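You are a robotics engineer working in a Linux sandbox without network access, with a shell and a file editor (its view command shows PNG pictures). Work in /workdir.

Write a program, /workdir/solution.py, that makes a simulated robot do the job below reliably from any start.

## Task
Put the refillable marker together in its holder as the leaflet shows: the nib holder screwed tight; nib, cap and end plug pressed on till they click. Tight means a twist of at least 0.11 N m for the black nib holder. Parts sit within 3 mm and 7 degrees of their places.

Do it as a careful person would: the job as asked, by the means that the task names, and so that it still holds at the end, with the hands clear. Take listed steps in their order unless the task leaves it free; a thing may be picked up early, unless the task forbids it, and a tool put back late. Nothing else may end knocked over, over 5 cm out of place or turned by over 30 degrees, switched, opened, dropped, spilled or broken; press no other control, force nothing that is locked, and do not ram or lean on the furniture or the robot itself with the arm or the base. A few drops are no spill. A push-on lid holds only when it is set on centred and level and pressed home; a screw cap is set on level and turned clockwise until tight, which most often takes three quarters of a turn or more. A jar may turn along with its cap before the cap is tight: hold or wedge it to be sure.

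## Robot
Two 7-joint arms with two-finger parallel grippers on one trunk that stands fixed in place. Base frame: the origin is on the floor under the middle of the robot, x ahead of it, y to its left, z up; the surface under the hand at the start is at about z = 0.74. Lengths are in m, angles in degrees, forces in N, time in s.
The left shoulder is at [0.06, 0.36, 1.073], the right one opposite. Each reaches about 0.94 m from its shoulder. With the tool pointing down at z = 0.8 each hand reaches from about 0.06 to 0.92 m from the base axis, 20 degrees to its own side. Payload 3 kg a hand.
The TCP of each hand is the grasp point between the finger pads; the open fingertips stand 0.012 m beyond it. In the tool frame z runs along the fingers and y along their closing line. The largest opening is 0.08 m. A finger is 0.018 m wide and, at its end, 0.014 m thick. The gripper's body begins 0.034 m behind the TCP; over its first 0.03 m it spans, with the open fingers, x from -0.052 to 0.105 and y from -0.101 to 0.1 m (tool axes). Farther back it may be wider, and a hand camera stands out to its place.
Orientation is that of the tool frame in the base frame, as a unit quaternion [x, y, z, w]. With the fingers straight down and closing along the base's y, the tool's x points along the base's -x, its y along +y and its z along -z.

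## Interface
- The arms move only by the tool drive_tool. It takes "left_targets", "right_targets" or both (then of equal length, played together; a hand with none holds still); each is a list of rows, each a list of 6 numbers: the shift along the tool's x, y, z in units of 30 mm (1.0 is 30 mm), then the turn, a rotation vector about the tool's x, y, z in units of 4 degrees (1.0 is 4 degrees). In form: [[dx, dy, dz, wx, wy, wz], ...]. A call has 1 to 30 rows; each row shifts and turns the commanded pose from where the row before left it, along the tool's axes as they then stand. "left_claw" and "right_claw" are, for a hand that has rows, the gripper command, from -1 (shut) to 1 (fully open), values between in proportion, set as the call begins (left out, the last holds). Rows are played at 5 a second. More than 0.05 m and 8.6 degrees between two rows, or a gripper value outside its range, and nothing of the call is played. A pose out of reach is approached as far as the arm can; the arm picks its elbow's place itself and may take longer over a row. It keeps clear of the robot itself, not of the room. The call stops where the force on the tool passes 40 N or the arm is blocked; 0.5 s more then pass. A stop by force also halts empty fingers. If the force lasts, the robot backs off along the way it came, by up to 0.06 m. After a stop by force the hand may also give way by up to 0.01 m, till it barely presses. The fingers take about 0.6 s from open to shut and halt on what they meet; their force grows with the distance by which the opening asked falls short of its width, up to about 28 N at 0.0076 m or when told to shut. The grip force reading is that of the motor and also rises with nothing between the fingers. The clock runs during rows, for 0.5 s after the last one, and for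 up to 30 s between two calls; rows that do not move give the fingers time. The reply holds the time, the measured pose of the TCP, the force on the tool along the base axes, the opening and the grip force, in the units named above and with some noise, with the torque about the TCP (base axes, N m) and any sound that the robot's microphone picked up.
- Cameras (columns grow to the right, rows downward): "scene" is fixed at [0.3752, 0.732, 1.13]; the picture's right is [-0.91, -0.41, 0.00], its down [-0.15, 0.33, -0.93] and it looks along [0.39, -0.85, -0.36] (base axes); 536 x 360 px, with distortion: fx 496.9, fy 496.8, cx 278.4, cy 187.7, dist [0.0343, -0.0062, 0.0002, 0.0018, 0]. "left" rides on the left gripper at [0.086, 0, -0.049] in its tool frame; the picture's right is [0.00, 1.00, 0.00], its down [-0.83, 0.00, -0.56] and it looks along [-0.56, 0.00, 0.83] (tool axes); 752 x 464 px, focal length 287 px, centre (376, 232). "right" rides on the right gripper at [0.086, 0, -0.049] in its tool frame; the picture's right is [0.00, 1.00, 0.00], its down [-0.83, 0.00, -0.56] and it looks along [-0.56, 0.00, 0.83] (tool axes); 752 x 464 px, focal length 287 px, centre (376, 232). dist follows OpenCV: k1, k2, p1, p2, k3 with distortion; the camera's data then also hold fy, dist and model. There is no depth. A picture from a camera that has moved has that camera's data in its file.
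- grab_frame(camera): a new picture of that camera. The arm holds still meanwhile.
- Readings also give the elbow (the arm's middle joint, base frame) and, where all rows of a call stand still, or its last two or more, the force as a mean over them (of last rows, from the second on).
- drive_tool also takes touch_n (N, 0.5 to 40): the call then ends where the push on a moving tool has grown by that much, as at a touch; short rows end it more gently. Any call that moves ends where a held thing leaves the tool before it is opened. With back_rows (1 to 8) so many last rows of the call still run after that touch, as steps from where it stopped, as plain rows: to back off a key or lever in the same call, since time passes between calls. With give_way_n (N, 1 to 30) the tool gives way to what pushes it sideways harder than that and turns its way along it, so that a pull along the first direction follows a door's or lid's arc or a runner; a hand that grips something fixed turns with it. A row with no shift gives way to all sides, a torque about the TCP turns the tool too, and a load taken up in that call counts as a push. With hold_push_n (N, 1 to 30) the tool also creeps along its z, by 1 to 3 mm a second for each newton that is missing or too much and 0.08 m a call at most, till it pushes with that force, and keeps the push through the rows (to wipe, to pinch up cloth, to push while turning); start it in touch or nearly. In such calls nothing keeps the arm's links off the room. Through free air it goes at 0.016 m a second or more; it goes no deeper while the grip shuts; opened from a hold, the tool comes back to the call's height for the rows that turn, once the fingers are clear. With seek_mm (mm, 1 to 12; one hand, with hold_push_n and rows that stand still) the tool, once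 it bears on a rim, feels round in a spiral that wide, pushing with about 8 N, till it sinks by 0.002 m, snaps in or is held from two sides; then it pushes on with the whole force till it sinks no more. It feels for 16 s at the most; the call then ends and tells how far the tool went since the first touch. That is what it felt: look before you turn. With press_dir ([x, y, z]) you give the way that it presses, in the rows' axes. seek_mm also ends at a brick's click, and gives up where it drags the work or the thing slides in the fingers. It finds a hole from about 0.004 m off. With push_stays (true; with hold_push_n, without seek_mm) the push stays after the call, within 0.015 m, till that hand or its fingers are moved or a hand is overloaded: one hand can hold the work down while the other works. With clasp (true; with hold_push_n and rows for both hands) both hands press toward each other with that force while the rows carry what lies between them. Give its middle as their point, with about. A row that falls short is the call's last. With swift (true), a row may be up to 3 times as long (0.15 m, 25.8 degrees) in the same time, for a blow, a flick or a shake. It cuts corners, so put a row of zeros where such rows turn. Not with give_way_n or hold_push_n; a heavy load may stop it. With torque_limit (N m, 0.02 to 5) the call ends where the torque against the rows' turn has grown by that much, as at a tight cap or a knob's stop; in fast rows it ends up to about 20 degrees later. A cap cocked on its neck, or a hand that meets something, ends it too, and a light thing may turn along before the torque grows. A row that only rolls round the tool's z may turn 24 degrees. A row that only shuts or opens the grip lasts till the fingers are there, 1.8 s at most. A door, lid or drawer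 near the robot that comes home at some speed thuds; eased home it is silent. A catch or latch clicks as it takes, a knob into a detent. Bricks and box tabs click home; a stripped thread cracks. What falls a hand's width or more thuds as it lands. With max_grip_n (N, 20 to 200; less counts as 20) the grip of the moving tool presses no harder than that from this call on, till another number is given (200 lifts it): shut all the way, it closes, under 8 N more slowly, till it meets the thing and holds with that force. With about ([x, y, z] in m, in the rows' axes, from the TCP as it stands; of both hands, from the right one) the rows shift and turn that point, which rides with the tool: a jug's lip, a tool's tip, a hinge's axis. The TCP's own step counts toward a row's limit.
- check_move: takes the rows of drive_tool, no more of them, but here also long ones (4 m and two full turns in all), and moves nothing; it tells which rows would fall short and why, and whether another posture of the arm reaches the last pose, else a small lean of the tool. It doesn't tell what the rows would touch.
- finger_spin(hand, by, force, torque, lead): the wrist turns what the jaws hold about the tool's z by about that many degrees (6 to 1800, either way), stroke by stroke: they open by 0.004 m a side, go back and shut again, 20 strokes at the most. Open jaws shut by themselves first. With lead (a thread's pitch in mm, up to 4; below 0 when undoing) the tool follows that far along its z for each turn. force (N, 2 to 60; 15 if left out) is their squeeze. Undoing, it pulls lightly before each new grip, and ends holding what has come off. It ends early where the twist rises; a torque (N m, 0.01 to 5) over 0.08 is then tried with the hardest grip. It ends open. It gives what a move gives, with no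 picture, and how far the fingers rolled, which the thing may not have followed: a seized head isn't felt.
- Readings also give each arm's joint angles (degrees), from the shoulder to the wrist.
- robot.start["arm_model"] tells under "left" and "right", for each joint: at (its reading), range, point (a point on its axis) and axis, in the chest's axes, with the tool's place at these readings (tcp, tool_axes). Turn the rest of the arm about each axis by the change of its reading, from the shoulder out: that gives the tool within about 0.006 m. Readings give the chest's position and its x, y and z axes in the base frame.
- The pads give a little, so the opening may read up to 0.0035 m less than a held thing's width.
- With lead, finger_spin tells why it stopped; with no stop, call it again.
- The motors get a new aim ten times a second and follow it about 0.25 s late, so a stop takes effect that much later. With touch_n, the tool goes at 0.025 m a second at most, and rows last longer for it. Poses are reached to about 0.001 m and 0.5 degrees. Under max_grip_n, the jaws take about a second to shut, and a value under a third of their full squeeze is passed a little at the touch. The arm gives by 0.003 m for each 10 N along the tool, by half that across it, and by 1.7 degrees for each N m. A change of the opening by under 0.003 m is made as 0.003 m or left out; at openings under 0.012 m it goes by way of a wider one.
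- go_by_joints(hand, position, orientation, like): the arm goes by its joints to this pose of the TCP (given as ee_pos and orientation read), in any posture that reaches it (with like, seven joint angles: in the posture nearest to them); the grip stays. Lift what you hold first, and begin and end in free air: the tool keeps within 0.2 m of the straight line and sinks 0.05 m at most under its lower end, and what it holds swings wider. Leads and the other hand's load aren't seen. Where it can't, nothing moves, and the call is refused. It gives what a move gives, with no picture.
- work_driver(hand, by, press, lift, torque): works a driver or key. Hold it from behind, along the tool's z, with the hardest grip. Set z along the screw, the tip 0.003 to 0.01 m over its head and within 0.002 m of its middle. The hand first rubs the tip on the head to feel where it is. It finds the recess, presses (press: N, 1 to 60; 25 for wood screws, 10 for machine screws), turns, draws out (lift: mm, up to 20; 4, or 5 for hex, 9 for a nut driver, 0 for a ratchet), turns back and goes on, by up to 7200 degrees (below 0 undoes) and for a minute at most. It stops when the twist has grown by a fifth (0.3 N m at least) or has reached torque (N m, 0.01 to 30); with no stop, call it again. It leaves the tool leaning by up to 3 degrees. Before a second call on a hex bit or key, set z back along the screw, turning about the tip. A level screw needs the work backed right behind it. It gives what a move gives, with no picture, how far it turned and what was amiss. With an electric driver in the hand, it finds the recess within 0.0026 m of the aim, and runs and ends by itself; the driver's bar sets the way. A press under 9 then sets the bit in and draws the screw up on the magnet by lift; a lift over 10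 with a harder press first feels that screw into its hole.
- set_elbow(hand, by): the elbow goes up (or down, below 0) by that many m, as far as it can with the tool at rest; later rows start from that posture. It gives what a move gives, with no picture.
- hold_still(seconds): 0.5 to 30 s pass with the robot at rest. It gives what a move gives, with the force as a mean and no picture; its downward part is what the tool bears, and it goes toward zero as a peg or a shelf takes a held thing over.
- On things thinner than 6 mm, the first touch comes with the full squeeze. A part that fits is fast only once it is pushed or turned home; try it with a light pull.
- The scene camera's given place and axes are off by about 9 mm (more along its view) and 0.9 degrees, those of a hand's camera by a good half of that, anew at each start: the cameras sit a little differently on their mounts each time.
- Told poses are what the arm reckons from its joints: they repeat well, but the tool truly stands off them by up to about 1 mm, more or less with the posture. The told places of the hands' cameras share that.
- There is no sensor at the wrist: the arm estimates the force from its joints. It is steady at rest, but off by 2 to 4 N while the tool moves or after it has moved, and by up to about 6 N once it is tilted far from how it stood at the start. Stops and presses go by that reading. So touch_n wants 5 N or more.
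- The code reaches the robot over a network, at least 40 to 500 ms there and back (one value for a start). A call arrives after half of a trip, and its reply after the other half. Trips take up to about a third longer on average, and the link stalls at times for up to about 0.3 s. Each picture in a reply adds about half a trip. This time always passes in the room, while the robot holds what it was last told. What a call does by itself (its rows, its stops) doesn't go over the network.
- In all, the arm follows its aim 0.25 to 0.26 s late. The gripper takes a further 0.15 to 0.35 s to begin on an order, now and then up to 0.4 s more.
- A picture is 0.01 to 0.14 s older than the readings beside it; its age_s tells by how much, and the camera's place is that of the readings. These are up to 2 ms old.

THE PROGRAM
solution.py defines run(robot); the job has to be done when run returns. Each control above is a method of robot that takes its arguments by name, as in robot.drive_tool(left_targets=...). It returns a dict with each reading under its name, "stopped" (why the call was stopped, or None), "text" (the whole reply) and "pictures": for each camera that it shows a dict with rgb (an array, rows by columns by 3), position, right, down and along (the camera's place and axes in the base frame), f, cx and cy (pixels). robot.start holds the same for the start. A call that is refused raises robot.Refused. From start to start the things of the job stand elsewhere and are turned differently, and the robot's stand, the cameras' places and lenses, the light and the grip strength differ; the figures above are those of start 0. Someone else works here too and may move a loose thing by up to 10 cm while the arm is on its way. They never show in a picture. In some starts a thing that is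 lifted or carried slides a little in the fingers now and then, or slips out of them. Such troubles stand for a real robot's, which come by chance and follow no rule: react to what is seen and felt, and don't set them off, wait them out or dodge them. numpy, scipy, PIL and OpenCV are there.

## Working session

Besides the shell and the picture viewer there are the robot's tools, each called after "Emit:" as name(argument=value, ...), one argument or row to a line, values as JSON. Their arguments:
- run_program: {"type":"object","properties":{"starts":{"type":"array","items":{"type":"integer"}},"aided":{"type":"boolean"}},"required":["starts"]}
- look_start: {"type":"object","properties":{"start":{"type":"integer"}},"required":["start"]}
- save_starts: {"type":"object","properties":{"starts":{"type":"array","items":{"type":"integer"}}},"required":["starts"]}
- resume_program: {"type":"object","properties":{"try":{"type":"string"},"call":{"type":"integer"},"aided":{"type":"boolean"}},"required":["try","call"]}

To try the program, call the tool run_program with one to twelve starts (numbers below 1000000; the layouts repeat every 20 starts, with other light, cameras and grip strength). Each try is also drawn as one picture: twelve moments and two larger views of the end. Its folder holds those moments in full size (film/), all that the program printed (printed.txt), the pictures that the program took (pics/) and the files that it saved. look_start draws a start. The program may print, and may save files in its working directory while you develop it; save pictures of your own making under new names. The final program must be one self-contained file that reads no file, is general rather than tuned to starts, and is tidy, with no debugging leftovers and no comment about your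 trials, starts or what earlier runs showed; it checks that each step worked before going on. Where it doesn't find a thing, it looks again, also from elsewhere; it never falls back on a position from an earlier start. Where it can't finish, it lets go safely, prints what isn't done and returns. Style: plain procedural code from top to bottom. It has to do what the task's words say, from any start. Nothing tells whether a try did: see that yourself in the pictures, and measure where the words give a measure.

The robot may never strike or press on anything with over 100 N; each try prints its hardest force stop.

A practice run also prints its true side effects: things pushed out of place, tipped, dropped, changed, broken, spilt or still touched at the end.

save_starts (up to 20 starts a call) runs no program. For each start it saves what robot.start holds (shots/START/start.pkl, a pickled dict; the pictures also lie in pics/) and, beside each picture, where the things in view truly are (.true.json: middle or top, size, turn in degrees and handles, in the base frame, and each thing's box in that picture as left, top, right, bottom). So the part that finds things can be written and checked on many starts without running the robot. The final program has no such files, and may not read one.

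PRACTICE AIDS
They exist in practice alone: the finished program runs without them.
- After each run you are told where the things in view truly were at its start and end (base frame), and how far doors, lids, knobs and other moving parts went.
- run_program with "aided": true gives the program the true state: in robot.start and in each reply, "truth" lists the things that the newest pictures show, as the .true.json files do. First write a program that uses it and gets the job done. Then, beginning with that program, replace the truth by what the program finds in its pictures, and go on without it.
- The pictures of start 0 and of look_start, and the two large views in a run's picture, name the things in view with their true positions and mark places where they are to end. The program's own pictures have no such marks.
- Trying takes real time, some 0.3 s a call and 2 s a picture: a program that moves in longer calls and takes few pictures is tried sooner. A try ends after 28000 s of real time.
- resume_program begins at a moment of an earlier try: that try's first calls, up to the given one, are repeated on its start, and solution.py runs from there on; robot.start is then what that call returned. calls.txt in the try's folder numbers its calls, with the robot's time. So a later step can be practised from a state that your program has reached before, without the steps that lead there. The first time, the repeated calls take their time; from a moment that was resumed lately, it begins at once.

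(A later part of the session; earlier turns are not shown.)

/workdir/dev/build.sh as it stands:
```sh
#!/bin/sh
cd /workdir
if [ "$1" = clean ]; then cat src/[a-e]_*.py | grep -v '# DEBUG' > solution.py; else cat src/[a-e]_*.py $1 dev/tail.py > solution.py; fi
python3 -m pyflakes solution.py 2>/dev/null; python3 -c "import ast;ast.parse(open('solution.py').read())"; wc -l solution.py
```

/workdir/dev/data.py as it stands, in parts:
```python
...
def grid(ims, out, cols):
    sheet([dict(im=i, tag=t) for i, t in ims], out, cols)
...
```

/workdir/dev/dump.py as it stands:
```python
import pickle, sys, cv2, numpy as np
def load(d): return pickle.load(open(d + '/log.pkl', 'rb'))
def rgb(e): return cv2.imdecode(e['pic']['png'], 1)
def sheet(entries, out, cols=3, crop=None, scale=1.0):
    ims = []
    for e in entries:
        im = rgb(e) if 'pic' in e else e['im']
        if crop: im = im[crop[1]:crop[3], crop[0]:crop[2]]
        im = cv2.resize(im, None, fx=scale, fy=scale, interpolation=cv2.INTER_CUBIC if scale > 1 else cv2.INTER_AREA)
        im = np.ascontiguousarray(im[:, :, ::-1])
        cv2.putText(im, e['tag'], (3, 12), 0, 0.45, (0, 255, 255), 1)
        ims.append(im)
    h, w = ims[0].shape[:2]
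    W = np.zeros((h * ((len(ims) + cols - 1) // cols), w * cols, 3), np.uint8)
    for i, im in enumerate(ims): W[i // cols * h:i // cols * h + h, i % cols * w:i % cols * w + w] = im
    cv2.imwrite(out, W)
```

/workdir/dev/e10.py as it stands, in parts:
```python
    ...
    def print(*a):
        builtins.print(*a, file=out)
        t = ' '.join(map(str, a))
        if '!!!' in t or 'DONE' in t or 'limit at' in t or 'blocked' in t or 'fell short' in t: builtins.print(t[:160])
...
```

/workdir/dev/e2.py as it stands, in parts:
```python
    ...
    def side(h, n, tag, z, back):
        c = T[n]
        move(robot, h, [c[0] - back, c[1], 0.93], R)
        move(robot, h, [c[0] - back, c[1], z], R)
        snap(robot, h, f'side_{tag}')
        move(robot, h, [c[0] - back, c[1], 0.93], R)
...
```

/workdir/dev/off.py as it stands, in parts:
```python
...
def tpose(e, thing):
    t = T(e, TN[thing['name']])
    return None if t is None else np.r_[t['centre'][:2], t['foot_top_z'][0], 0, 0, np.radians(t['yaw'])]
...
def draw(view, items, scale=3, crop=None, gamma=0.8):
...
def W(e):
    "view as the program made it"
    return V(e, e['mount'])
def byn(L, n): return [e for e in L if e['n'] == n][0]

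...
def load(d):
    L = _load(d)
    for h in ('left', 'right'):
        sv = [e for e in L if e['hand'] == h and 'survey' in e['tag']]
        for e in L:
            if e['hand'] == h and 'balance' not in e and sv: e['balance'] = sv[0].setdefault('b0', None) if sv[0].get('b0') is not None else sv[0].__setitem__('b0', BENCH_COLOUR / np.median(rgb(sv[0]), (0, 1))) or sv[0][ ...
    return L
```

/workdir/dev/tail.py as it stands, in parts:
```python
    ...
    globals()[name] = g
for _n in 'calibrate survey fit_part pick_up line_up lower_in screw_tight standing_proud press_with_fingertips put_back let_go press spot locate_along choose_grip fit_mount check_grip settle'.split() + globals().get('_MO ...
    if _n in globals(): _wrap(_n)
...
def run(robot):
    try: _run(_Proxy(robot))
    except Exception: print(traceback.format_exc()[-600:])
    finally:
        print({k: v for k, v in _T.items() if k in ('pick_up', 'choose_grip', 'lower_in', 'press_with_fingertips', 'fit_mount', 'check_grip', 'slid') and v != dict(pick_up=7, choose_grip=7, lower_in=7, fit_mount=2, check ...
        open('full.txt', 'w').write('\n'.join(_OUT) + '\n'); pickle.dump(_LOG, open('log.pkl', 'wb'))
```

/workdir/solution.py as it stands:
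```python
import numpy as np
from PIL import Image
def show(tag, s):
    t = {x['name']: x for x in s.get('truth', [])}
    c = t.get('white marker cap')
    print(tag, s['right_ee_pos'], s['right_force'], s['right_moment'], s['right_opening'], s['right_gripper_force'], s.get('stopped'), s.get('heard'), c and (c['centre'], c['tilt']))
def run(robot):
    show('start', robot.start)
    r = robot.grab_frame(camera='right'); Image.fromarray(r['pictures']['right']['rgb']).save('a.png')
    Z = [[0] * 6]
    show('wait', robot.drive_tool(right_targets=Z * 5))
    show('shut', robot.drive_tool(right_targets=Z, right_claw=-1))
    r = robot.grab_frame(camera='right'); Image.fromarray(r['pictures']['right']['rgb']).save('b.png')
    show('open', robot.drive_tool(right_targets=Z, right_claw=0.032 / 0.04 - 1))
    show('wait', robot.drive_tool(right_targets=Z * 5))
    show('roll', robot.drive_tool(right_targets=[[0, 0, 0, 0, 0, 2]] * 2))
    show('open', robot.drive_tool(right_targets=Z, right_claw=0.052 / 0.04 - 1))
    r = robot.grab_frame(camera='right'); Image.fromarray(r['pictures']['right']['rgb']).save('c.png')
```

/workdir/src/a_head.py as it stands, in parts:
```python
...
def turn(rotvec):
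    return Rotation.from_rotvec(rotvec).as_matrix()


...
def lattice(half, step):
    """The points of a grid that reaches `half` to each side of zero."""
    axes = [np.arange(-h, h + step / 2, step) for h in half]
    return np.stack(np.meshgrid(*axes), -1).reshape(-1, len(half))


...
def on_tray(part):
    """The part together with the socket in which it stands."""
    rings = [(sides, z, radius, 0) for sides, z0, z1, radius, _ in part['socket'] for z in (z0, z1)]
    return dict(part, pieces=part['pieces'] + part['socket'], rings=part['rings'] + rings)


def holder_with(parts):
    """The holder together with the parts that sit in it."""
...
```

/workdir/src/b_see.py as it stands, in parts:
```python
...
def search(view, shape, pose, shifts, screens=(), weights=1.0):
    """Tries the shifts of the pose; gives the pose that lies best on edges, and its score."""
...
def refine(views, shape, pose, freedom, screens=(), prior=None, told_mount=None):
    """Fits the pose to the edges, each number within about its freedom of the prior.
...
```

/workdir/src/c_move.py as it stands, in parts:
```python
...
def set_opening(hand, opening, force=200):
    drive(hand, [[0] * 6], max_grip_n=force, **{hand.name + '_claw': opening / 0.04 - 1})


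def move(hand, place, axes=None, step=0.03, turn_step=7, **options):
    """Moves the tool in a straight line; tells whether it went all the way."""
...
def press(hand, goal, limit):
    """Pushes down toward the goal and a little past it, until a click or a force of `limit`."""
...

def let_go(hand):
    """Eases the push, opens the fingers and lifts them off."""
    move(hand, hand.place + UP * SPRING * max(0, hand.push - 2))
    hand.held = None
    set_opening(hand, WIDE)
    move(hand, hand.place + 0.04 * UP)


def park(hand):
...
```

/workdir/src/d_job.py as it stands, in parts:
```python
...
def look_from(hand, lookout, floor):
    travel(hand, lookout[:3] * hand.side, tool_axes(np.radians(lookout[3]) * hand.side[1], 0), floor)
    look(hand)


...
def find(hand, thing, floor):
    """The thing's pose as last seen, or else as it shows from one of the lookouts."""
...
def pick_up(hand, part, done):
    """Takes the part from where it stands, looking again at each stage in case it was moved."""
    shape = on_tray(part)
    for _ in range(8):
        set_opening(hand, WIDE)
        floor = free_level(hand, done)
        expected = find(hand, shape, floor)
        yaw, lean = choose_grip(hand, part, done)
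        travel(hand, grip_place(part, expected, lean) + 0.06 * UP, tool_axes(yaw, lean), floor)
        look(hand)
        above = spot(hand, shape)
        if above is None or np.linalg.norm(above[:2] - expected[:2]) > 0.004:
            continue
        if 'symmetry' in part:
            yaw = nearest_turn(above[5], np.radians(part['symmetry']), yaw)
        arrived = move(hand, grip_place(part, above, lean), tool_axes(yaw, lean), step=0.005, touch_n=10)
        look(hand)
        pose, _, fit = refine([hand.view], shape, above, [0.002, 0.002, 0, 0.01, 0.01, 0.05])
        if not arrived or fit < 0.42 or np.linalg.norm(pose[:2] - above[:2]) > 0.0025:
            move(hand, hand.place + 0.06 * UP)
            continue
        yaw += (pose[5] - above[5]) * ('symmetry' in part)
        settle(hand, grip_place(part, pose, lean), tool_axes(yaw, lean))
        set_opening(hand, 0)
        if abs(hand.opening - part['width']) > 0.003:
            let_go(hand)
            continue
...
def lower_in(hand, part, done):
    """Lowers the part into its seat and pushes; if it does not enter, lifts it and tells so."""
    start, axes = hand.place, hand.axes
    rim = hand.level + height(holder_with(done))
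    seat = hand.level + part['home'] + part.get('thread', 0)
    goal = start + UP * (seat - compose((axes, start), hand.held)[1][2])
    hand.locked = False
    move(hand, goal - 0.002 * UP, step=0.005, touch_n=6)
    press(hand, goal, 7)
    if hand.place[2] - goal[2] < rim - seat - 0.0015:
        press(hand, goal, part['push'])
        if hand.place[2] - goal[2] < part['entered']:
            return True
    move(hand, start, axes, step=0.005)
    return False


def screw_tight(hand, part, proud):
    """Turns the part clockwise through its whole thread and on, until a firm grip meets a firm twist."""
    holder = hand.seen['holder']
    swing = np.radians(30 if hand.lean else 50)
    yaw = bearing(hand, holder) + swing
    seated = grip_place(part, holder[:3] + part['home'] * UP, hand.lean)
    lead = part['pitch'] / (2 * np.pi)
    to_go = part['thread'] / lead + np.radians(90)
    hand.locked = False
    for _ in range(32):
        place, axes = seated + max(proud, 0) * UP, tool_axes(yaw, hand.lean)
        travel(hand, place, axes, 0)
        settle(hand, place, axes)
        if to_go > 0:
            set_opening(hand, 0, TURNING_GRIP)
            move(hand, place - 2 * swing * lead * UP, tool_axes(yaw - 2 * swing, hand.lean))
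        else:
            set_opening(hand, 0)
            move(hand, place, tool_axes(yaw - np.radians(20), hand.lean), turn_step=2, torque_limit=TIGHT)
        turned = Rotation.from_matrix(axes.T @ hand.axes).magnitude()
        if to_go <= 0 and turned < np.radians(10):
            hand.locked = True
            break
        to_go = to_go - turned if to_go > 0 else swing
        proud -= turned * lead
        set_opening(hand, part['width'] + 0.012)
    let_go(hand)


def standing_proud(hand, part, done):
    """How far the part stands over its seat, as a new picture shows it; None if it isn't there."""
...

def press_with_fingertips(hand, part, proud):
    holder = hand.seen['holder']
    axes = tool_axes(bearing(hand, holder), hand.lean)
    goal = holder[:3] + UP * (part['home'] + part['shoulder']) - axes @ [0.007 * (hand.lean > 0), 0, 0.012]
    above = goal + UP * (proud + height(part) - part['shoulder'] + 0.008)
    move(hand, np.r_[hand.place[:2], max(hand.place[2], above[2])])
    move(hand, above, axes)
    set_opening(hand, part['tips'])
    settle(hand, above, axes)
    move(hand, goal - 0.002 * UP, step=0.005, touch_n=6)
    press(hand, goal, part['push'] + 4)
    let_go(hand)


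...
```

View /workdir/dev/o.png

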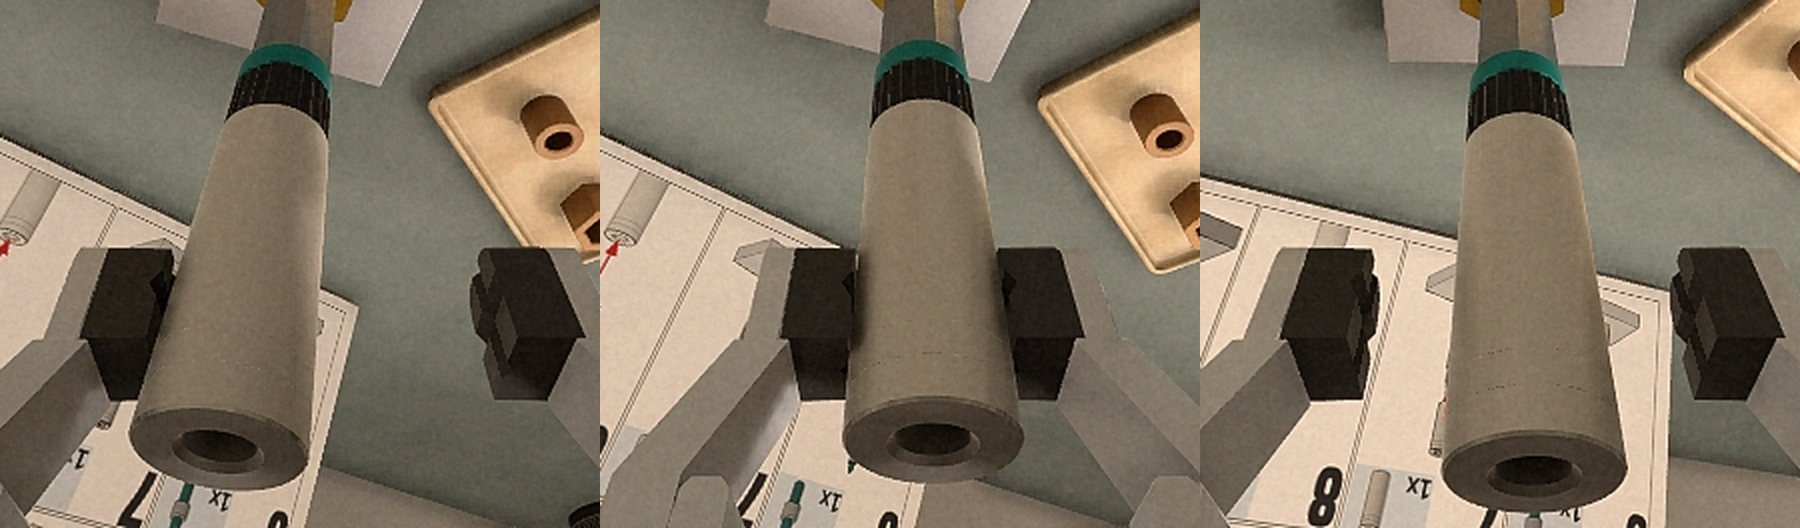

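```bash
cd /workdir && grep -n "lower_in l barrel" -B6 -A14 runs/016_start213/full.txt | cut -c1-190; echo; grep -n "lower_in l barrel" -A7 runs/016_start21[45]/full.txt | cut -c25-190; for r in 213 219; do grep -n "pick_up l collar" -A22 runs/016_start$r/full.txt | cut -c1-150 | grep -v "> "; done
```

```text
107-    > settle l [581.7, 14.8, 873.6] ..
108-      51 t69 l [582.3, 14.9, 873.8] [-0.3, -0.1, -43.4] F [-1.0, 1.8, -1.4] Mz 0.15 op 0.02 41.8    {barrel 582 16 794 t1}
109-      52 t70 l [581.2, 15.3, 873.8] [0.4, -0.2, -43.4] F [-0.3, 1.5, -1.4] Mz 0.14 op 0.02 42.2    {barrel 581 16 794 t1}
110-      53 t71 l [581.2, 13.9, 872.9] [0.2, 0.2, -43.4] F [0.2, 1.5, -1.6] Mz 0.17 op 0.02 42.2    {barrel 581 15 793 t1}
111-      54 t72 l [582.3, 15.0, 874.3] [-0.3, -0.1, -43.4] F [-0.2, 1.2, -1.7] Mz 0.12 op 0.02 41.7    {barrel 582 16 794 t1}
112-      55 t72 l [582.0, 15.0, 872.9] [-0.2, -0.1, -43.5] F [0.1, 1.0, -1.1] Mz 0.26 op 0.02 41.9    {barrel 582 16 793 t1}
113:  > lower_in l barrel ..
114-    56 t74 l [581.2, 14.1, 841.9] [0.0, 0.3, -43.5] F [0.0, 1.0, 1.1] Mz 0.25 op 0.0198 42.0 STOP stopped in row 7 (left hand): the force on the tool passed its limit at 40 N (the readin
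115-    > press l [582.0, 15.0, 840.6] 7
116-      57 t75 l [581.4, 14.2, 841.8] [-0.2, 0.2, -43.6] F [-3.6, 1.2, 5.3] Mz 0.2 op 0.0198 42.0    {holder 580 16 740 t0}
117-      58 t76 l [581.5, 14.2, 841.8] [-0.2, 0.3, -43.6] F [-5.4, 2.1, 8.7] Mz 0.19 op 0.0198 41.9   
118-    > press l [582.0, 15.0, 840.6] 8
119-  < lower_in True 
120-  > let_go l
121-    59 t77 l [581.5, 14.2, 841.8] [-0.2, 0.3, -43.6] F [-2.9, 0.0, 1.5] Mz 0.2 op 0.0198 41.5   
122-    60 t78 l [582.7, 15.3, 841.7] [-0.2, 0.3, -43.6] F [-0.3, 1.6, 1.1] Mz 0.27 op 0.0518 0.1    {barrel 580 16 762 t0}
123-    61 t79 l [582.7, 14.9, 882.3] [-0.2, 0.2, -43.6] F [-1.0, 1.8, 0.3] Mz 0.06 op 0.0518 0.1   
124-  > standing_proud l barrel ..
125-    62 picture 
126-    > spot l holder
127-    < spot [580.8, 15.2, 738.8] [0.0, 0.0, 15.7] [(0.64, 0.75), (0.42, 0.75)]

xt:109:  > lower_in l barrel ..
xt-110-    52 t81 l [696.1, -23.3, 867.8] [0.0, 0.0, -47.3] F [-1.5, -2.0, 0.7] Mz -0.28 op 0.0198 35.8 STOP stopped in row 4 (left hand): TOUCH   {barrel 696 -24 785
xt-111-    > press l [696.4, -22.7, 844.9] 7
xt-112-      53 t83 l [696.5, -23.1, 847.9] [-0.4, -0.0, -47.3] F [-2.9, -3.7, 0.1] Mz -0.16 op 0.0198 36.4    {barrel 696 -24 765 t1}
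xt-113-      54 t84 l [696.2, -22.9, 846.9] [-0.3, -0.1, -47.3] F [-1.5, -4.7, 1.7] Mz -0.24 op 0.0198 36.3    {barrel 696 -24 764 t1}
xt-114-      55 t84 l [696.0, -22.8, 845.1] [-0.3, -0.1, -47.3] F [-1.4, -5.1, 1.6] Mz -0.16 op 0.0198 36.0    {barrel 696 -24 762 t1}
xt-115-      56 t86 l [696.1, -22.8, 845.1] [-0.5, -0.1, -47.3] F [-3.3, -5.4, 4.1] Mz -0.16 op 0.0198 36.2   
xt-116-      57 t86 l [696.2, -22.9, 845.1] [-0.4, -0.0, -47.3] F [-4.4, -4.8, 7.3] Mz -0.15 op 0.0198 36.4   

xt:109:  > lower_in l barrel ..
xt-110-    52 t82 l [699.6, 38.7, 843.9] [0.1, 0.1, -13.8] F [-1.2, 0.9, 2.6] Mz -0.05 op 0.0196 30.8 STOP stopped in row 8 (left hand): TOUCH   {barrel 700 39 762 t1
xt-111-    > press l [699.5, 38.2, 844.0] 7
xt-112-      53 t83 l [699.4, 38.7, 843.9] [0.1, 0.0, -13.7] F [0.1, 1.2, 5.8] Mz -0.07 op 0.0196 30.6    {barrel 699 39 762 t1}
xt-113-      54 t84 l [699.6, 38.6, 843.9] [0.2, 0.3, -13.8] F [-1.9, 3.5, 9.3] Mz -0.15 op 0.0196 30.8    {barrel 700 39 762 t1}
xt-114-    > press l [699.5, 38.2, 844.0] 8
xt-115-  < lower_in True 
xt-116-  > let_go l
200-    97 t122 l [578.7, 17.1, 920.5] [-0.2, -0.4, -33.7] F [1.2, 1.6, -0.7] Mz 0.06 op 0.0526 0.2   
202-    < choose_grip (-0.1745, 0.0000) 
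203-    98 t123 l [578.7, 17.0, 920.5] [-0.2, -0.4, -33.7] F [1.2, 1.4, -0.6] Mz 0.07 op 0.0526 0.1   
204-    99 t125 l [595.2, 213.3, 922.6] [-0.0, 0.1, -9.5] F [0.4, 0.8, 1.2] Mz 0.04 op 0.0526 0.2   
205-    100 t126 l [596.4, 214.0, 818.6] [0.1, 0.1, -10.0] F [-0.7, 1.7, 0.7] Mz 0.1 op 0.0526 0.1   
206-    101 picture 
208-    < spot [595.2, 212.9, 748.8] [-0.0, 0.0, 0.0] [(0.95, 0.95)]
209-    102 t129 l [595.1, 212.9, 758.2] [0.1, -0.3, -10.0] F [-0.3, 2.3, 1.2] Mz 0.04 op 0.0526 0.1   
210-    103 picture 
211-    104 t131 l [594.9, 213.8, 817.9] [0.1, -0.3, -10.0] F [0.4, 1.6, -0.8] Mz 0.02 op 0.0526 0.1   
212-    105 t132 l [595.0, 213.5, 817.8] [0.1, -0.3, -10.0] F [0.2, 1.6, -0.5] Mz 0.0 op 0.0526 0.1   
214-    < choose_grip (-0.1745, 0.0000) 
215-    106 t132 l [595.4, 212.5, 819.2] [0.1, 0.2, -10.0] F [0.4, 1.1, -0.1] Mz 0.06 op 0.0526 0.0   
216-    107 picture 
218-    < spot [595.9, 213.0, 748.8] [-0.0, 0.0, 0.0] [(0.94, 0.95)]
219-    108 t136 l [595.9, 212.3, 759.3] [0.1, 0.2, -10.0] F [-0.6, 1.5, 0.3] Mz 0.29 op 0.0526 0.0   
220-    109 picture 
197-    94 t114 l [588.7, 44.3, 917.3] [-0.2, -0.3, -30.9] F [-1.0, -0.2, -1.2] Mz -0.12 op 0.0522 0.1   
199-    < choose_grip (-0.1745, 0.0000) 
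200-    95 t115 l [588.3, 44.5, 922.1] [-0.2, -0.3, -30.9] F [-2.2, -0.7, -0.5] Mz -0.1 op 0.0522 0.1   
201-    96 t117 l [596.5, 242.2, 922.5] [-0.1, -0.2, -9.8] F [0.2, -1.9, 2.0] Mz -0.03 op 0.0522 0.1   
202-    97 t119 l [596.0, 242.1, 819.3] [0.0, 0.0, -10.3] F [-0.5, -1.0, -0.5] Mz 0.08 op 0.0522 0.1   
203-    98 picture 
205-    < spot [595.4, 241.5, 749.9] [-0.0, 0.1, 0.0] [(0.92, 0.96)]
206-    99 t122 l [595.6, 241.8, 759.3] [0.0, 0.0, -9.9] F [-1.1, 0.8, -0.1] Mz -0.03 op 0.0522 0.1   
207-    100 picture 
208-    101 t123 l [595.6, 241.6, 819.3] [0.0, 0.0, -9.9] F [0.2, 0.0, -0.7] Mz -0.14 op 0.0522 0.1   
209-    102 t124 l [595.7, 241.4, 819.2] [0.0, 0.0, -9.9] F [0.1, -0.7, -0.9] Mz -0.18 op 0.0522 0.0   
211-    < choose_grip (-0.1745, 0.0000) 
212-    103 t124 l [595.6, 241.6, 820.3] [0.0, 0.0, -9.9] F [0.5, -1.0, -1.0] Mz -0.11 op 0.0522 0.1   
213-    104 picture 
215-    < spot [596.2, 241.6, 749.9] [-0.1, 0.1, 0.0] [(0.89, 0.96)]
216-    105 t128 l [595.2, 241.8, 760.6] [-0.0, 0.1, -10.3] F [2.2, -0.1, 0.5] Mz 0.01 op 0.0522 0.1   
217-    106 picture 
```

```bash
cd /workdir && cat dev/off.py; cat dev/tw.py; python3 dev/tw.py runs/016_start210 runs/016_start211 runs/016_start212 runs/018_start300 | cut -c1-420
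```

```text
import sys, glob, time, pickle, json; sys.path.insert(0, '/workdir/dev')
import data
from data import load, rgb, T, grid, HOLD, CAM_R
for f in sorted(glob.glob('/workdir/src/[a-d]_*.py')): exec(compile(open(f).read(), f, 'exec'))
TN = dict(zip([p['name'] for p in PARTS] + ['holder'], ['marker barrel', 'teal ink cartridge', 'teal collar', 'black nib holder', 'felt nib', 'white marker cap', 'teal end plug', HOLD]))
def V(e, mount=None):
    p = dict(e['pic']); p['rgb'] = rgb(e)
    v = make_view(p, e['told'], e['told'].copy() if mount is None else mount, e.get('balance', np.ones(3)), e['last'][e['hand'] + '_opening']); v.rgb = p['rgb']; return v
def tpose(e, thing):
    t = T(e, TN[thing['name']])
    return None if t is None else np.r_[t['centre'][:2], t['foot_top_z'][0], 0, 0, np.radians(t['yaw'])]
def ent(L, tag): return [e for e in L if e['tag'] == tag][0]
def draw(view, items, scale=3, crop=None, gamma=0.8):
    im = cv2.resize((255 * (view.rgb / 255.) ** gamma).astype(np.uint8), None, fx=scale, fy=scale, interpolation=cv2.INTER_CUBIC); allp = []
    for shape, fr, *scr in items:
        P, uv, n = contour(view, shape, frame_of(fr) if len(fr) == 6 else fr, *scr); allp.append(uv)
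        for u in uv: cv2.circle(im, tuple(int(round(v)) for v in (u + 0.5) * scale - 0.5), 1, (255, 0, 0), -1)
    if crop:
        u = np.vstack(allp); c = ((u.min(0) + u.max(0)) / 2 * scale).astype(int) if len(u) else np.array([376, 232]) * scale
        im = cv2.copyMakeBorder(im, crop[1], crop[1], crop[0], crop[0], 0)
        im = im[c[1] + crop[1] // 2:c[1] + crop[1] // 2 + crop[1], c[0] + crop[0] // 2:c[0] + crop[0] // 2 + crop[0]]
    return im
def W(e):
    "view as the program made it"
    return V(e, e['mount'])
def byn(L, n): return [e for e in L if e['n'] == n][0]

_load = load
def load(d):
    L = _load(d)
    for h in ('left', 'right'):
        sv = [e for e in L if e['hand'] == h and 'survey' in e['tag']]
        for e in L:
            if e['hand'] == h and 'balance' not in e and sv: e['balance'] = sv[0].setdefault('b0', None) if sv[0].get('b0') is not None else sv[0].__setitem__('b0', BENCH_COLOUR / np.median(rgb(sv[0]), (0, 1))) or sv[0]['b0']
    return L
import sys,re
for d in sys.argv[1:]:
    T=open(d+'/full.txt').read(); out=[]
    for seg in T.split('> screw_tight')[1:]:
        seg=seg[:seg.find('> let_go')]; prev=None; closed=False
        for l in seg.split('\n'):
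            m=re.search(r'\] \[\S+, \S+, (\S+)\] F.* op (\S+) (\S+)',l)
            if not m: continue
            y,op=float(m.group(1)),float(m.group(2)); g=m.group(3)
            if op<0.025 and closed: out.append('%d%s'%(round(prev-y),'!' if 'STOP' in l else '')); G=g
            closed=op<0.025; prev=y
        out.append('|')
    if out: print(d[-4:], 'grip', G, ' '.join(out), sum(int(x.strip('!')) for x in out if x!='|'))
t210 grip 32.4 101 100 100 100 101 100 100 100 100 100 100 100 11! 100 1! | 1314
t211 grip 31.0 100 100 100 100 100 100 100 100 100 100 100 100 19 99 3! | 1321
t212 grip 29.3 100 101 101 100 100 100 100 100 100 100 99 100 2! | 1203
t300 grip 43.6 100 100 100 100 99 100 100 100 101 100 99 100 1! | 1200
```

```bash
cd /workdir && cat > dev/nh.py <<'E'
import sys,re
for d in sys.argv[1:]:
    T=open(d+'/full.txt').read(); out=[]
    for seg in T.split('> screw_tight')[1:]:
        seg=seg[:seg.find('> let_go')]; closed=False; py=None; prev=None; tot=0
        for l in seg.split('\n'):
            m=re.search(r'\] \[\S+, \S+, (\S+)\] F.* op (\S+) (\S+).*nhyaw (\S+)',l)
            if not m: continue
            y,op,n=float(m.group(1)),float(m.group(2)),int(m.group(4))
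            dn=0 if py is None else (py-n+180)%360-180; tot+=dn
            if op<0.025 and closed: out.append('%d/%d%s'%(round(prev-y),dn,'!' if 'STOP' in l else ''))
            elif abs(dn)>2: out.append('(%d)'%dn)
            closed=op<0.025; prev=y; py=n
        out.append('= %d |'%tot)
    if out: print(d[-3:], ' '.join(out).replace('100/','/'))
E
python3 dev/nh.py runs/016_* runs/018_*
```

```text
204 /100 101/100 /100 /99 /100 /100 /99 /100 /99 /100 99/91 /2 4/1! = 1088 |
207 /100 /100 /100 /101 /100 /99 /100 99/99 /100 /100 99/95 /2 3/1! = 1090 |
209 /100 /100 /100 /100 /100 /100 /100 /100 /101 /100 /91 99/2 2/-1! = 1085 |
210 101/101 /101 /99 /100 101/100 /100 /100 /100 /100 /99 /87 /1 11/0! /1 1/0! = 1086 |
211 /100 /99 /100 /100 /100 /100 /100 /99 /101 /100 /93 /2 19/2 99/3 3/0! = 1086 |
212 /100 101/101 101/101 /100 /100 /100 /100 /100 /100 /100 99/91 /0 2/-1! = 1090 |
213 /100 /100 101/101 /100 /100 /100 /99 101/100 /100 101/101 99/88 /6 1/-1! = 1088 |
214 /100 /100 /101 /99 /100 /100 /100 /100 /100 /100 /91 /2 3/0! = 1086 |
215 /100 /100 /100 /99 /100 /100 /100 /100 /100 /100 /92 99/3 2/0! = 1086 |
216 /100 /100 /101 /100 /100 /99 /100 /100 /100 /100 /91 /2 1/0! = 1086 |
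218 /100 /100 /100 /100 /100 /99 /100 /100 /101 /100 /87 /2 1/0! = 1087 |
219 /101 /100 /101 /100 /100 /100 /100 99/100 /100 /100 99/93 /1 1/0! = 1089 |
300 /101 /100 /99 /100 99/99 /100 /100 /100 101/100 /99 99/95 /3 1/0! = 1089 |
```

```bash
cd /workdir && cat > dev/t9.py <<'E'
import sys; sys.path.insert(0,'/workdir/dev')
from off import *
ims=[]
for r,a,b in (('213',101,103),('213',107,109),('219',98,100),('219',104,106)):
    L=load('/workdir/runs/016_start'+r)
    e=byn(L,b); v=W(e); above=e['seen']['collar']
    pose,_,fit=refine([v],on_tray(COLLAR),above,[0.002,0.002,0,0.01,0.01,0.05])
    print(r,b,fit,(pose-above)*1000, e['level'], tpose(e,COLLAR))
    ims.append((draw(v,[(COLLAR,pose)],scale=4,crop=(480,400)),r+':%d'%b))
grid(ims,'/workdir/dev/o.png',4)
E
python3 dev/t9.py
```

```text
213 103 0.3951210677623749 [ 0.4   0.35  0.   -0.77 -1.7   0.  ] 0.7388180696277451 [ 0.59  0.21  0.75  0.    0.   -1.61]
213 109 0.7427750825881958 [ 1.25  0.15  0.   -1.   -4.33 -0.01] 0.7388180696277451 [ 0.59  0.21  0.75  0.    0.   -1.61]
219 100 0.3780600428581238 [ 0.98  0.19  0.    0.73 -0.33 -0.01] 0.7398523154673836 [ 0.6   0.24  0.75  0.    0.   -1.75]
219 106 0.48073482513427734 [ 0.63  0.09  0.    0.55 -1.17 -0.  ] 0.7398523154673836 [ 0.6   0.24  0.75  0.    0.   -1.75]
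```

View /workdir/dev/o.png

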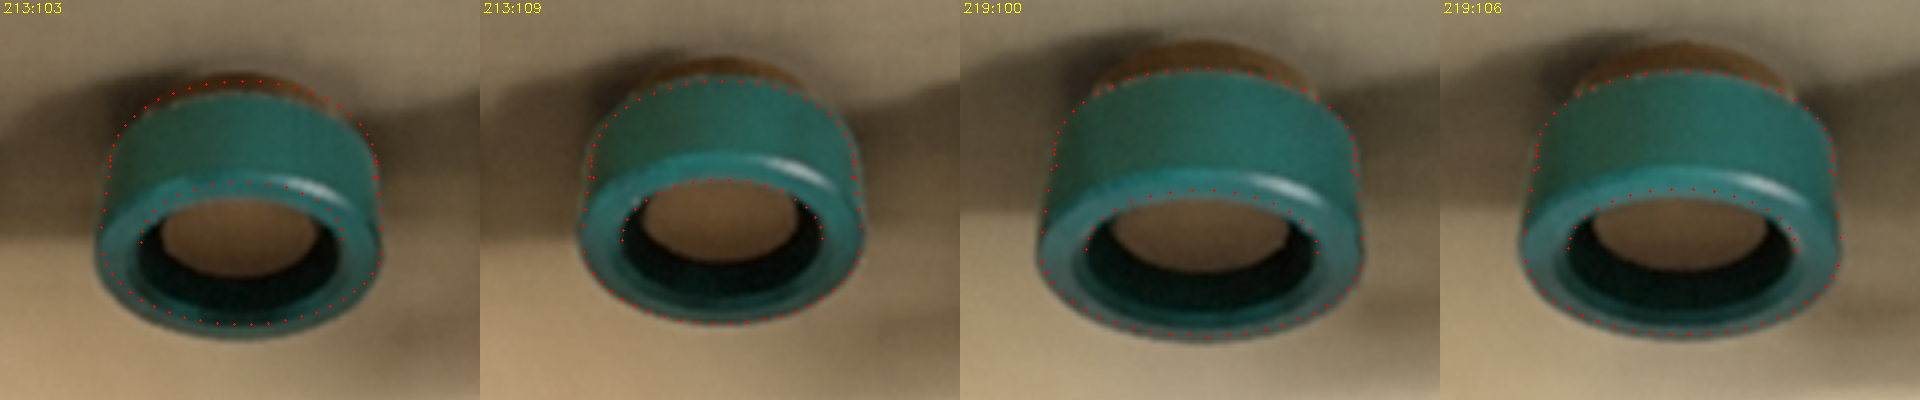

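```bash
cd /workdir && ls runs | tr '\n' ' ' | cut -c1-1500; echo; for d in runs/*_start43; do echo $d; grep -n "pick_up r nib holder" -A32 $d/full.txt | cut -c1-170 | grep -v "> "; done; cat dev/data.py | head -40
```

```text
002_start1 003_start1 004_start1 005_start1 006_start1 007_start1 008_start1 009_start1 010_start17 010_start22 010_start43 010_start5 011_start100 011_start101 011_start102 011_start103 011_start104 011_start106 011_start107 011_start108 011_start109 011_start110 011_start111 011_start37 012_start106 013_start200 013_start208 014_start208 015_start201 015_start202 015_start203 015_start205 015_start206 015_start217 015_start220 015_start228 016_start204 016_start207 016_start209 016_start210 016_start211 016_start212 016_start213 016_start214 016_start215 016_start216 016_start218 016_start219 017_start300 017_start301 017_start302 017_start303 017_start305 017_start306 017_start308 017_start317 018_start300 019_start300 020_start300 021_start300 

runs/010_start43
import sys, glob; sys.path.insert(0, '/workdir/dev')
from dump import load as load0, rgb, sheet, pickle
from vis import *
np.set_printoptions(precision=2, suppress=True, linewidth=200)
HOLD = 'steel marker holder'
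a = np.radians(34.215)
CAM_R = np.array([[0, 1, 0], [-np.cos(a), 0, -np.sin(a)], [-np.sin(a), 0, np.cos(a)]]).T
def load(d):
    L = load0(d)
    for h in ('left', 'right'):
        A = [Rot.from_quat(e['last'][h + '_orientation']).as_matrix().T @ (np.array(e['pic']['position']) - e['last'][h + '_ee_pos'])
             for e in L if e['hand'] == h and ('grip' in e['tag'] or 'screw' in e['tag'])]
        for e in L:
            if e['hand'] == h and 'told' not in e: e['told'] = np.r_[np.mean(A, 0), Rot.from_matrix(CAM_R).as_rotvec()]
    return L
def V(e, mount=None):
    p = dict(e['pic']); p['rgb'] = rgb(e)
    return make_view(p, e['told'], e['told'].copy() if mount is None else mount, e['last'][e['hand'] + '_opening'])
def T(e, n):
    for t in e['truth']:
        if t['name'] == n: return t
def grid(ims, out, cols):
    sheet([dict(im=i, tag=t) for i, t in ims], out, cols)
def holder(a=49.8, zt=21.8, ro=17.9, ri=11.85, zs=47.9):
    return dict(pieces=[(4, 0, zt, a, a), (6, zt, zs, ro, ro)], rings=[(4, zt, a, 0), (6, zt, ro, 0), (6, zs, ro, 0), (6, zs, ri, 0)])grep: runs/010_start43/full.txt: No such file or directory
```

```bash
cd /workdir && ls runs/010_start43; cat > dev/t10.py <<'E'
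import sys; sys.path.insert(0,'/workdir/dev')
from off import *
L=load0=data.load0('/workdir/runs/010_start43'); prev=None; ims=[]
for e in L:
    t=T(e,'black nib holder')
    if t and (prev is None or np.abs(np.subtract(t['centre'],prev)).max()>0.02) and len(ims)<2: print(e['tag'],t['centre'],t['foot_top_z'],T(e,'nib tray')); prev=t['centre']; ims.append((rgb(e),e['tag']))
grid(ims,'/workdir/dev/o.png',2)
E
python3 dev/t10.py
```

```text
calls.txt
film
film.png
log.pkl
pics
printed.txt
solution.py
survey [0.687, -0.164, 0.766] [0.745, 0.787] {'name': 'nib tray', 'centre': [0.643, -0.198, 0.75], 'size': [0.16, 0.17, 0.021], 'yaw': -95.0, 'tilt': 0, 'foot_top_z': [0.74, 0.761]}
black nib holder:above [0.65, -0.204, 0.766] [0.745, 0.787] {'name': 'nib tray', 'centre': [0.643, -0.198, 0.75], 'size': [0.16, 0.17, 0.021], 'yaw': -95.0, 'tilt': 0, 'foot_top_z': [0.74, 0.761]}
```

View /workdir/dev/o.png

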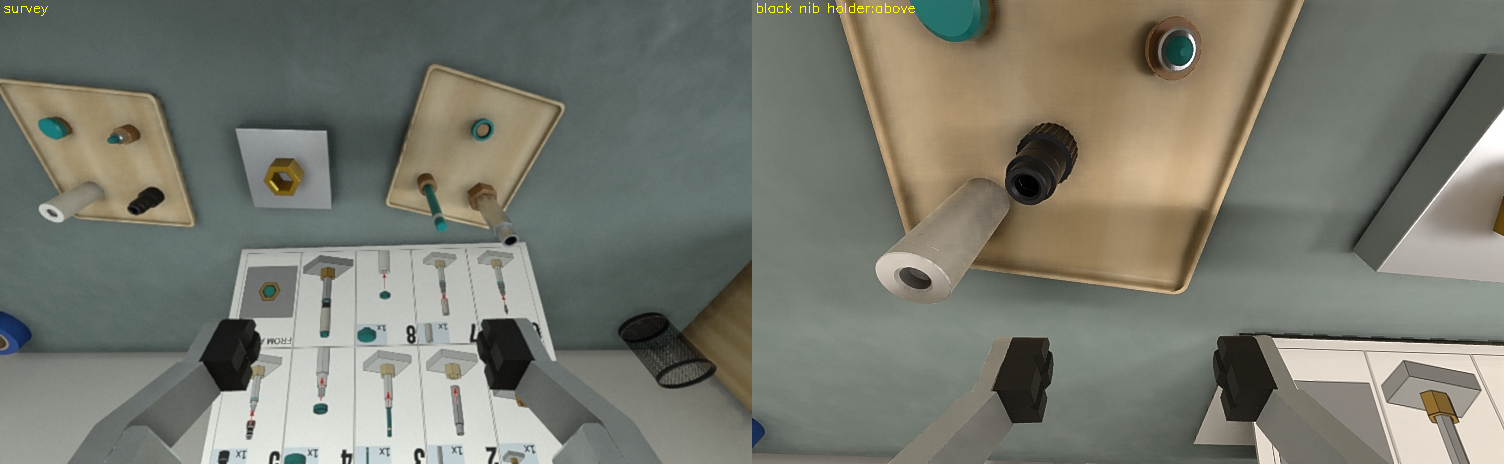

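```bash
cd /workdir && cat > dev/t11.py <<'E'
import sys; sys.path.insert(0,'/workdir/dev')
from off import *
from multiprocessing import Pool
def one(d):
    L=load(d); out=[]
    for a,e in zip(L,L[1:]):
        if a['tag'].endswith('pick_up') and e['tag'].endswith('pick_up') and e['n']-a['n']==2:
            z=e['last'][e['hand']+'_ee_pos']
            c=[p for p in PARTS if p['name'] in e['seen'] and np.hypot(*(e['seen'][p['name']][:2]-z[:2]))<0.004 and abs(z[2]-0.74-p['rest']-p['grip'])<0.01 and p['hand']==e['hand']]
            if not c: continue
            p=c[0]; v=W(e); above=e['seen'][p['name']]; sh=on_tray(p); t=tpose(e,p)
            if t is None: continue
            def new(ab):
                s=search(v,sh,ab,lattice((0.002,0.002,0),0.0005))[0]
                return refine([v],sh,s,[0.002,0.002,0,0.01,0.01,0.05])
            p0,_,f0=refine([v],sh,above,[0.002,0.002,0,0.01,0.01,0.05]); p1,_,f1=new(above)
            fa=max(new(above+np.r_[s,0,0,0,0])[2] for s in ((0.03,0),(-0.03,0),(0,0.03),(0,-0.03)))
            out.append((p['name'],f0,f1,fa,*(1000*np.linalg.norm(q[:2]-t[:2]) for q in (above,p0,p1)),1000*np.linalg.norm(p1[:2]-above[:2])))
    return out
R=sum(Pool(4).map(one,sorted(glob.glob('/workdir/runs/01[568]_*'))),[])
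for p in PARTS:
    A=np.array([r[1:] for r in R if r[0]==p['name']])
    print('%-11s'%p['name'],len(A),'min fit old/new',A[:,:2].min(0),'absent max',A[:,2].max().round(2),'err mean',A[:,3:6].mean(0),'max',A[:,3:6].max(0),'shift',A[:,6].max().round(1))
E
python3 dev/t11.py
```

```text
barrel      21 min fit old/new [0.59 0.59] absent max 0.23 err mean [1.09 0.9  0.9 ] max [2.5  2.29 2.38] shift 0.7
cartridge   21 min fit old/new [0.68 0.66] absent max 0.29 err mean [0.96 0.87 0.87] max [2.19 1.97 1.91] shift 0.7
collar      23 min fit old/new [0.38 0.64] absent max 0.28 err mean [0.79 0.93 1.12] max [1.79 2.2  2.63] shift 2.5
nib holder  21 min fit old/new [0.75 0.74] absent max 0.35 err mean [0.75 0.74 0.75] max [1.46 1.18 1.19] shift 0.7
nib         21 min fit old/new [0.51 0.53] absent max 0.21 err mean [0.73 0.77 0.76] max [1.42 1.51 1.36] shift 1.2
cap         23 min fit old/new [0.45 0.55] absent max 0.4 err mean [0.77 0.71 0.81] max [1.63 1.71 2.5 ] shift 2.4
end plug    21 min fit old/new [0.44 0.49] absent max 0.21 err mean [1.21 1.22 1.18] max [1.95 2.27 2.28] shift 2.1
```

```bash
cd /workdir && python3 - <<'E'
import re
p='src/c_move.py'; s=open(p).read()
s=s.replace('''def let_go(hand):
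    """Eases the push, opens the fingers and lifts them off."""
    move(hand, hand.place + UP * SPRING * max(0, hand.push - 2))
    hand.held = None
    set_opening(hand, WIDE)
    move(hand, hand.place + 0.04 * UP)
''','''def open_fingers(hand):
    """Eases the push, and then opens."""
    move(hand, hand.place + UP * SPRING * max(0, hand.push - 2))
    hand.held = None
    set_opening(hand, WIDE)


def let_go(hand):
    open_fingers(hand)
    move(hand, hand.place + 0.04 * UP)
''')
open(p,'w').write(s)
p='src/d_job.py'; s=open(p).read()
s=s.replace("fit < 0.42 or","fit < 0.33 or")
s=s.replace('''    move(hand, goal - 0.002 * UP, step=0.005, touch_n=6)
    press(hand, goal, 7)''','''    move(hand, goal + 0.003 * UP, step=0.005, touch_n=6)
    press(hand, goal, 7)''')
s=s.replace('''    move(hand, goal - 0.002 * UP, step=0.005, touch_n=6)
    press(hand, goal, part['push'] + 4)
    let_go(hand)
''','''    move(hand, goal + 0.003 * UP, step=0.005, touch_n=6)
    press(hand, goal, part['push'] + 4)
''')
s=s.replace('''        set_opening(hand, part['width'] + 0.012)
    let_go(hand)
''','''        set_opening(hand, part['width'] + 0.012)
''')
s=s.replace('''def press_with_fingertips(''','''def leave_in_marker(hand, part, done):
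    """Opens the fingers and lifts them off; a part that clings to one of them is first gripped anew."""
    open_fingers(hand)
    for _ in range(3):
        if standing_proud(hand, part, done) is not None:
            break
        set_opening(hand, 0)
        open_fingers(hand)
    move(hand, hand.place + 0.04 * UP)


def press_with_fingertips(''')
s=s.replace('''    let_go(hand)
    for tries_left in (3, 2, 1, 0):
        proud = standing_proud(hand, part, done)
        if proud is not None and proud < 0.002 and (hand.locked or not part.get('locks')):
            return
        if proud is not None and tries_left:
            (screw_tight if 'thread' in part else press_with_fingertips)(hand, part, proud)
''','''    leave_in_marker(hand, part, done)
    for tries_left in (3, 2, 1, 0):
        proud = standing_proud(hand, part, done)
        if proud is None:
            look_from(hand, LOOKOUTS[tries_left], hand.place[2])
        elif proud < 0.002 and (hand.locked or not part.get('locks')):
            return
        elif tries_left and 'thread' in part:
            screw_tight(hand, part, proud)
            leave_in_marker(hand, part, done)
        elif tries_left:
            press_with_fingertips(hand, part, proud)
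            let_go(hand)
''')
open(p,'w').write(s)
E
grep -n "def fit_part" -A32 src/d_job.py
```

```text
277:def fit_part(hand, part, done):
278-    """Takes the part, puts it into the marker, and sees that it is home."""
279-    for nudge in NUDGES:
280-        try:
281-            if hand.held is None:
282-                pick_up(hand, part, done)
283-            line_up(hand, done, nudge)
284-            if lower_in(hand, part, done):
285-                break
286-        except Slipped as trouble:
287-            print(f'Trying again: {trouble}.')
288-            hand.seen.pop(part['name'], None)
289-    else:
290-        raise NotDone(f"the {part['name']} did not go into its seat")
291-    leave_in_marker(hand, part, done)
292-    for tries_left in (3, 2, 1, 0):
293-        proud = standing_proud(hand, part, done)
294-        if proud is None:
295-            look_from(hand, LOOKOUTS[tries_left], hand.place[2])
296-        elif proud < 0.002 and (hand.locked or not part.get('locks')):
297-            return
298-        elif tries_left and 'thread' in part:
299-            screw_tight(hand, part, proud)
300-            leave_in_marker(hand, part, done)
301-        elif tries_left:
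302-            press_with_fingertips(hand, part, proud)
303-            let_go(hand)
304-    raise NotDone(f"the {part['name']} is not home")
305-
306-
307-def run(robot):
308-    left, right = make_hand(robot, 'left'), make_hand(robot, 'right')
309-    hand, done = right, []
```

```bash
cd /workdir && python3 - <<'E'
p='src/d_job.py'; s=open(p).read()
s=s.replace('''            look_from(hand, LOOKOUTS[tries_left], hand.place[2])
''','''            move(hand, hand.place + 0.01 * UP, turn([0, 0, np.radians(15) * hand.side[1]]) @ hand.axes)
''')
s=s.replace('''        expected = find(hand, shape, floor)
        yaw, lean''','''        find(hand, holder_with(done), floor)
        expected = find(hand, shape, floor)
        yaw, lean''')
open(p,'w').write(s)
p='dev/tail.py'; s=open(p).read()
s=s.replace("put_back let_go press","put_back let_go leave_in_marker press").replace("'fit_mount', 'check_grip', 'slid')","'fit_mount', 'check_grip', 'slid', 'standing_proud')").replace("check_grip=21)","check_grip=21, standing_proud=16)")
open(p,'w').write(s)
E
dev/build.sh
```

```text
986 solution.py
```

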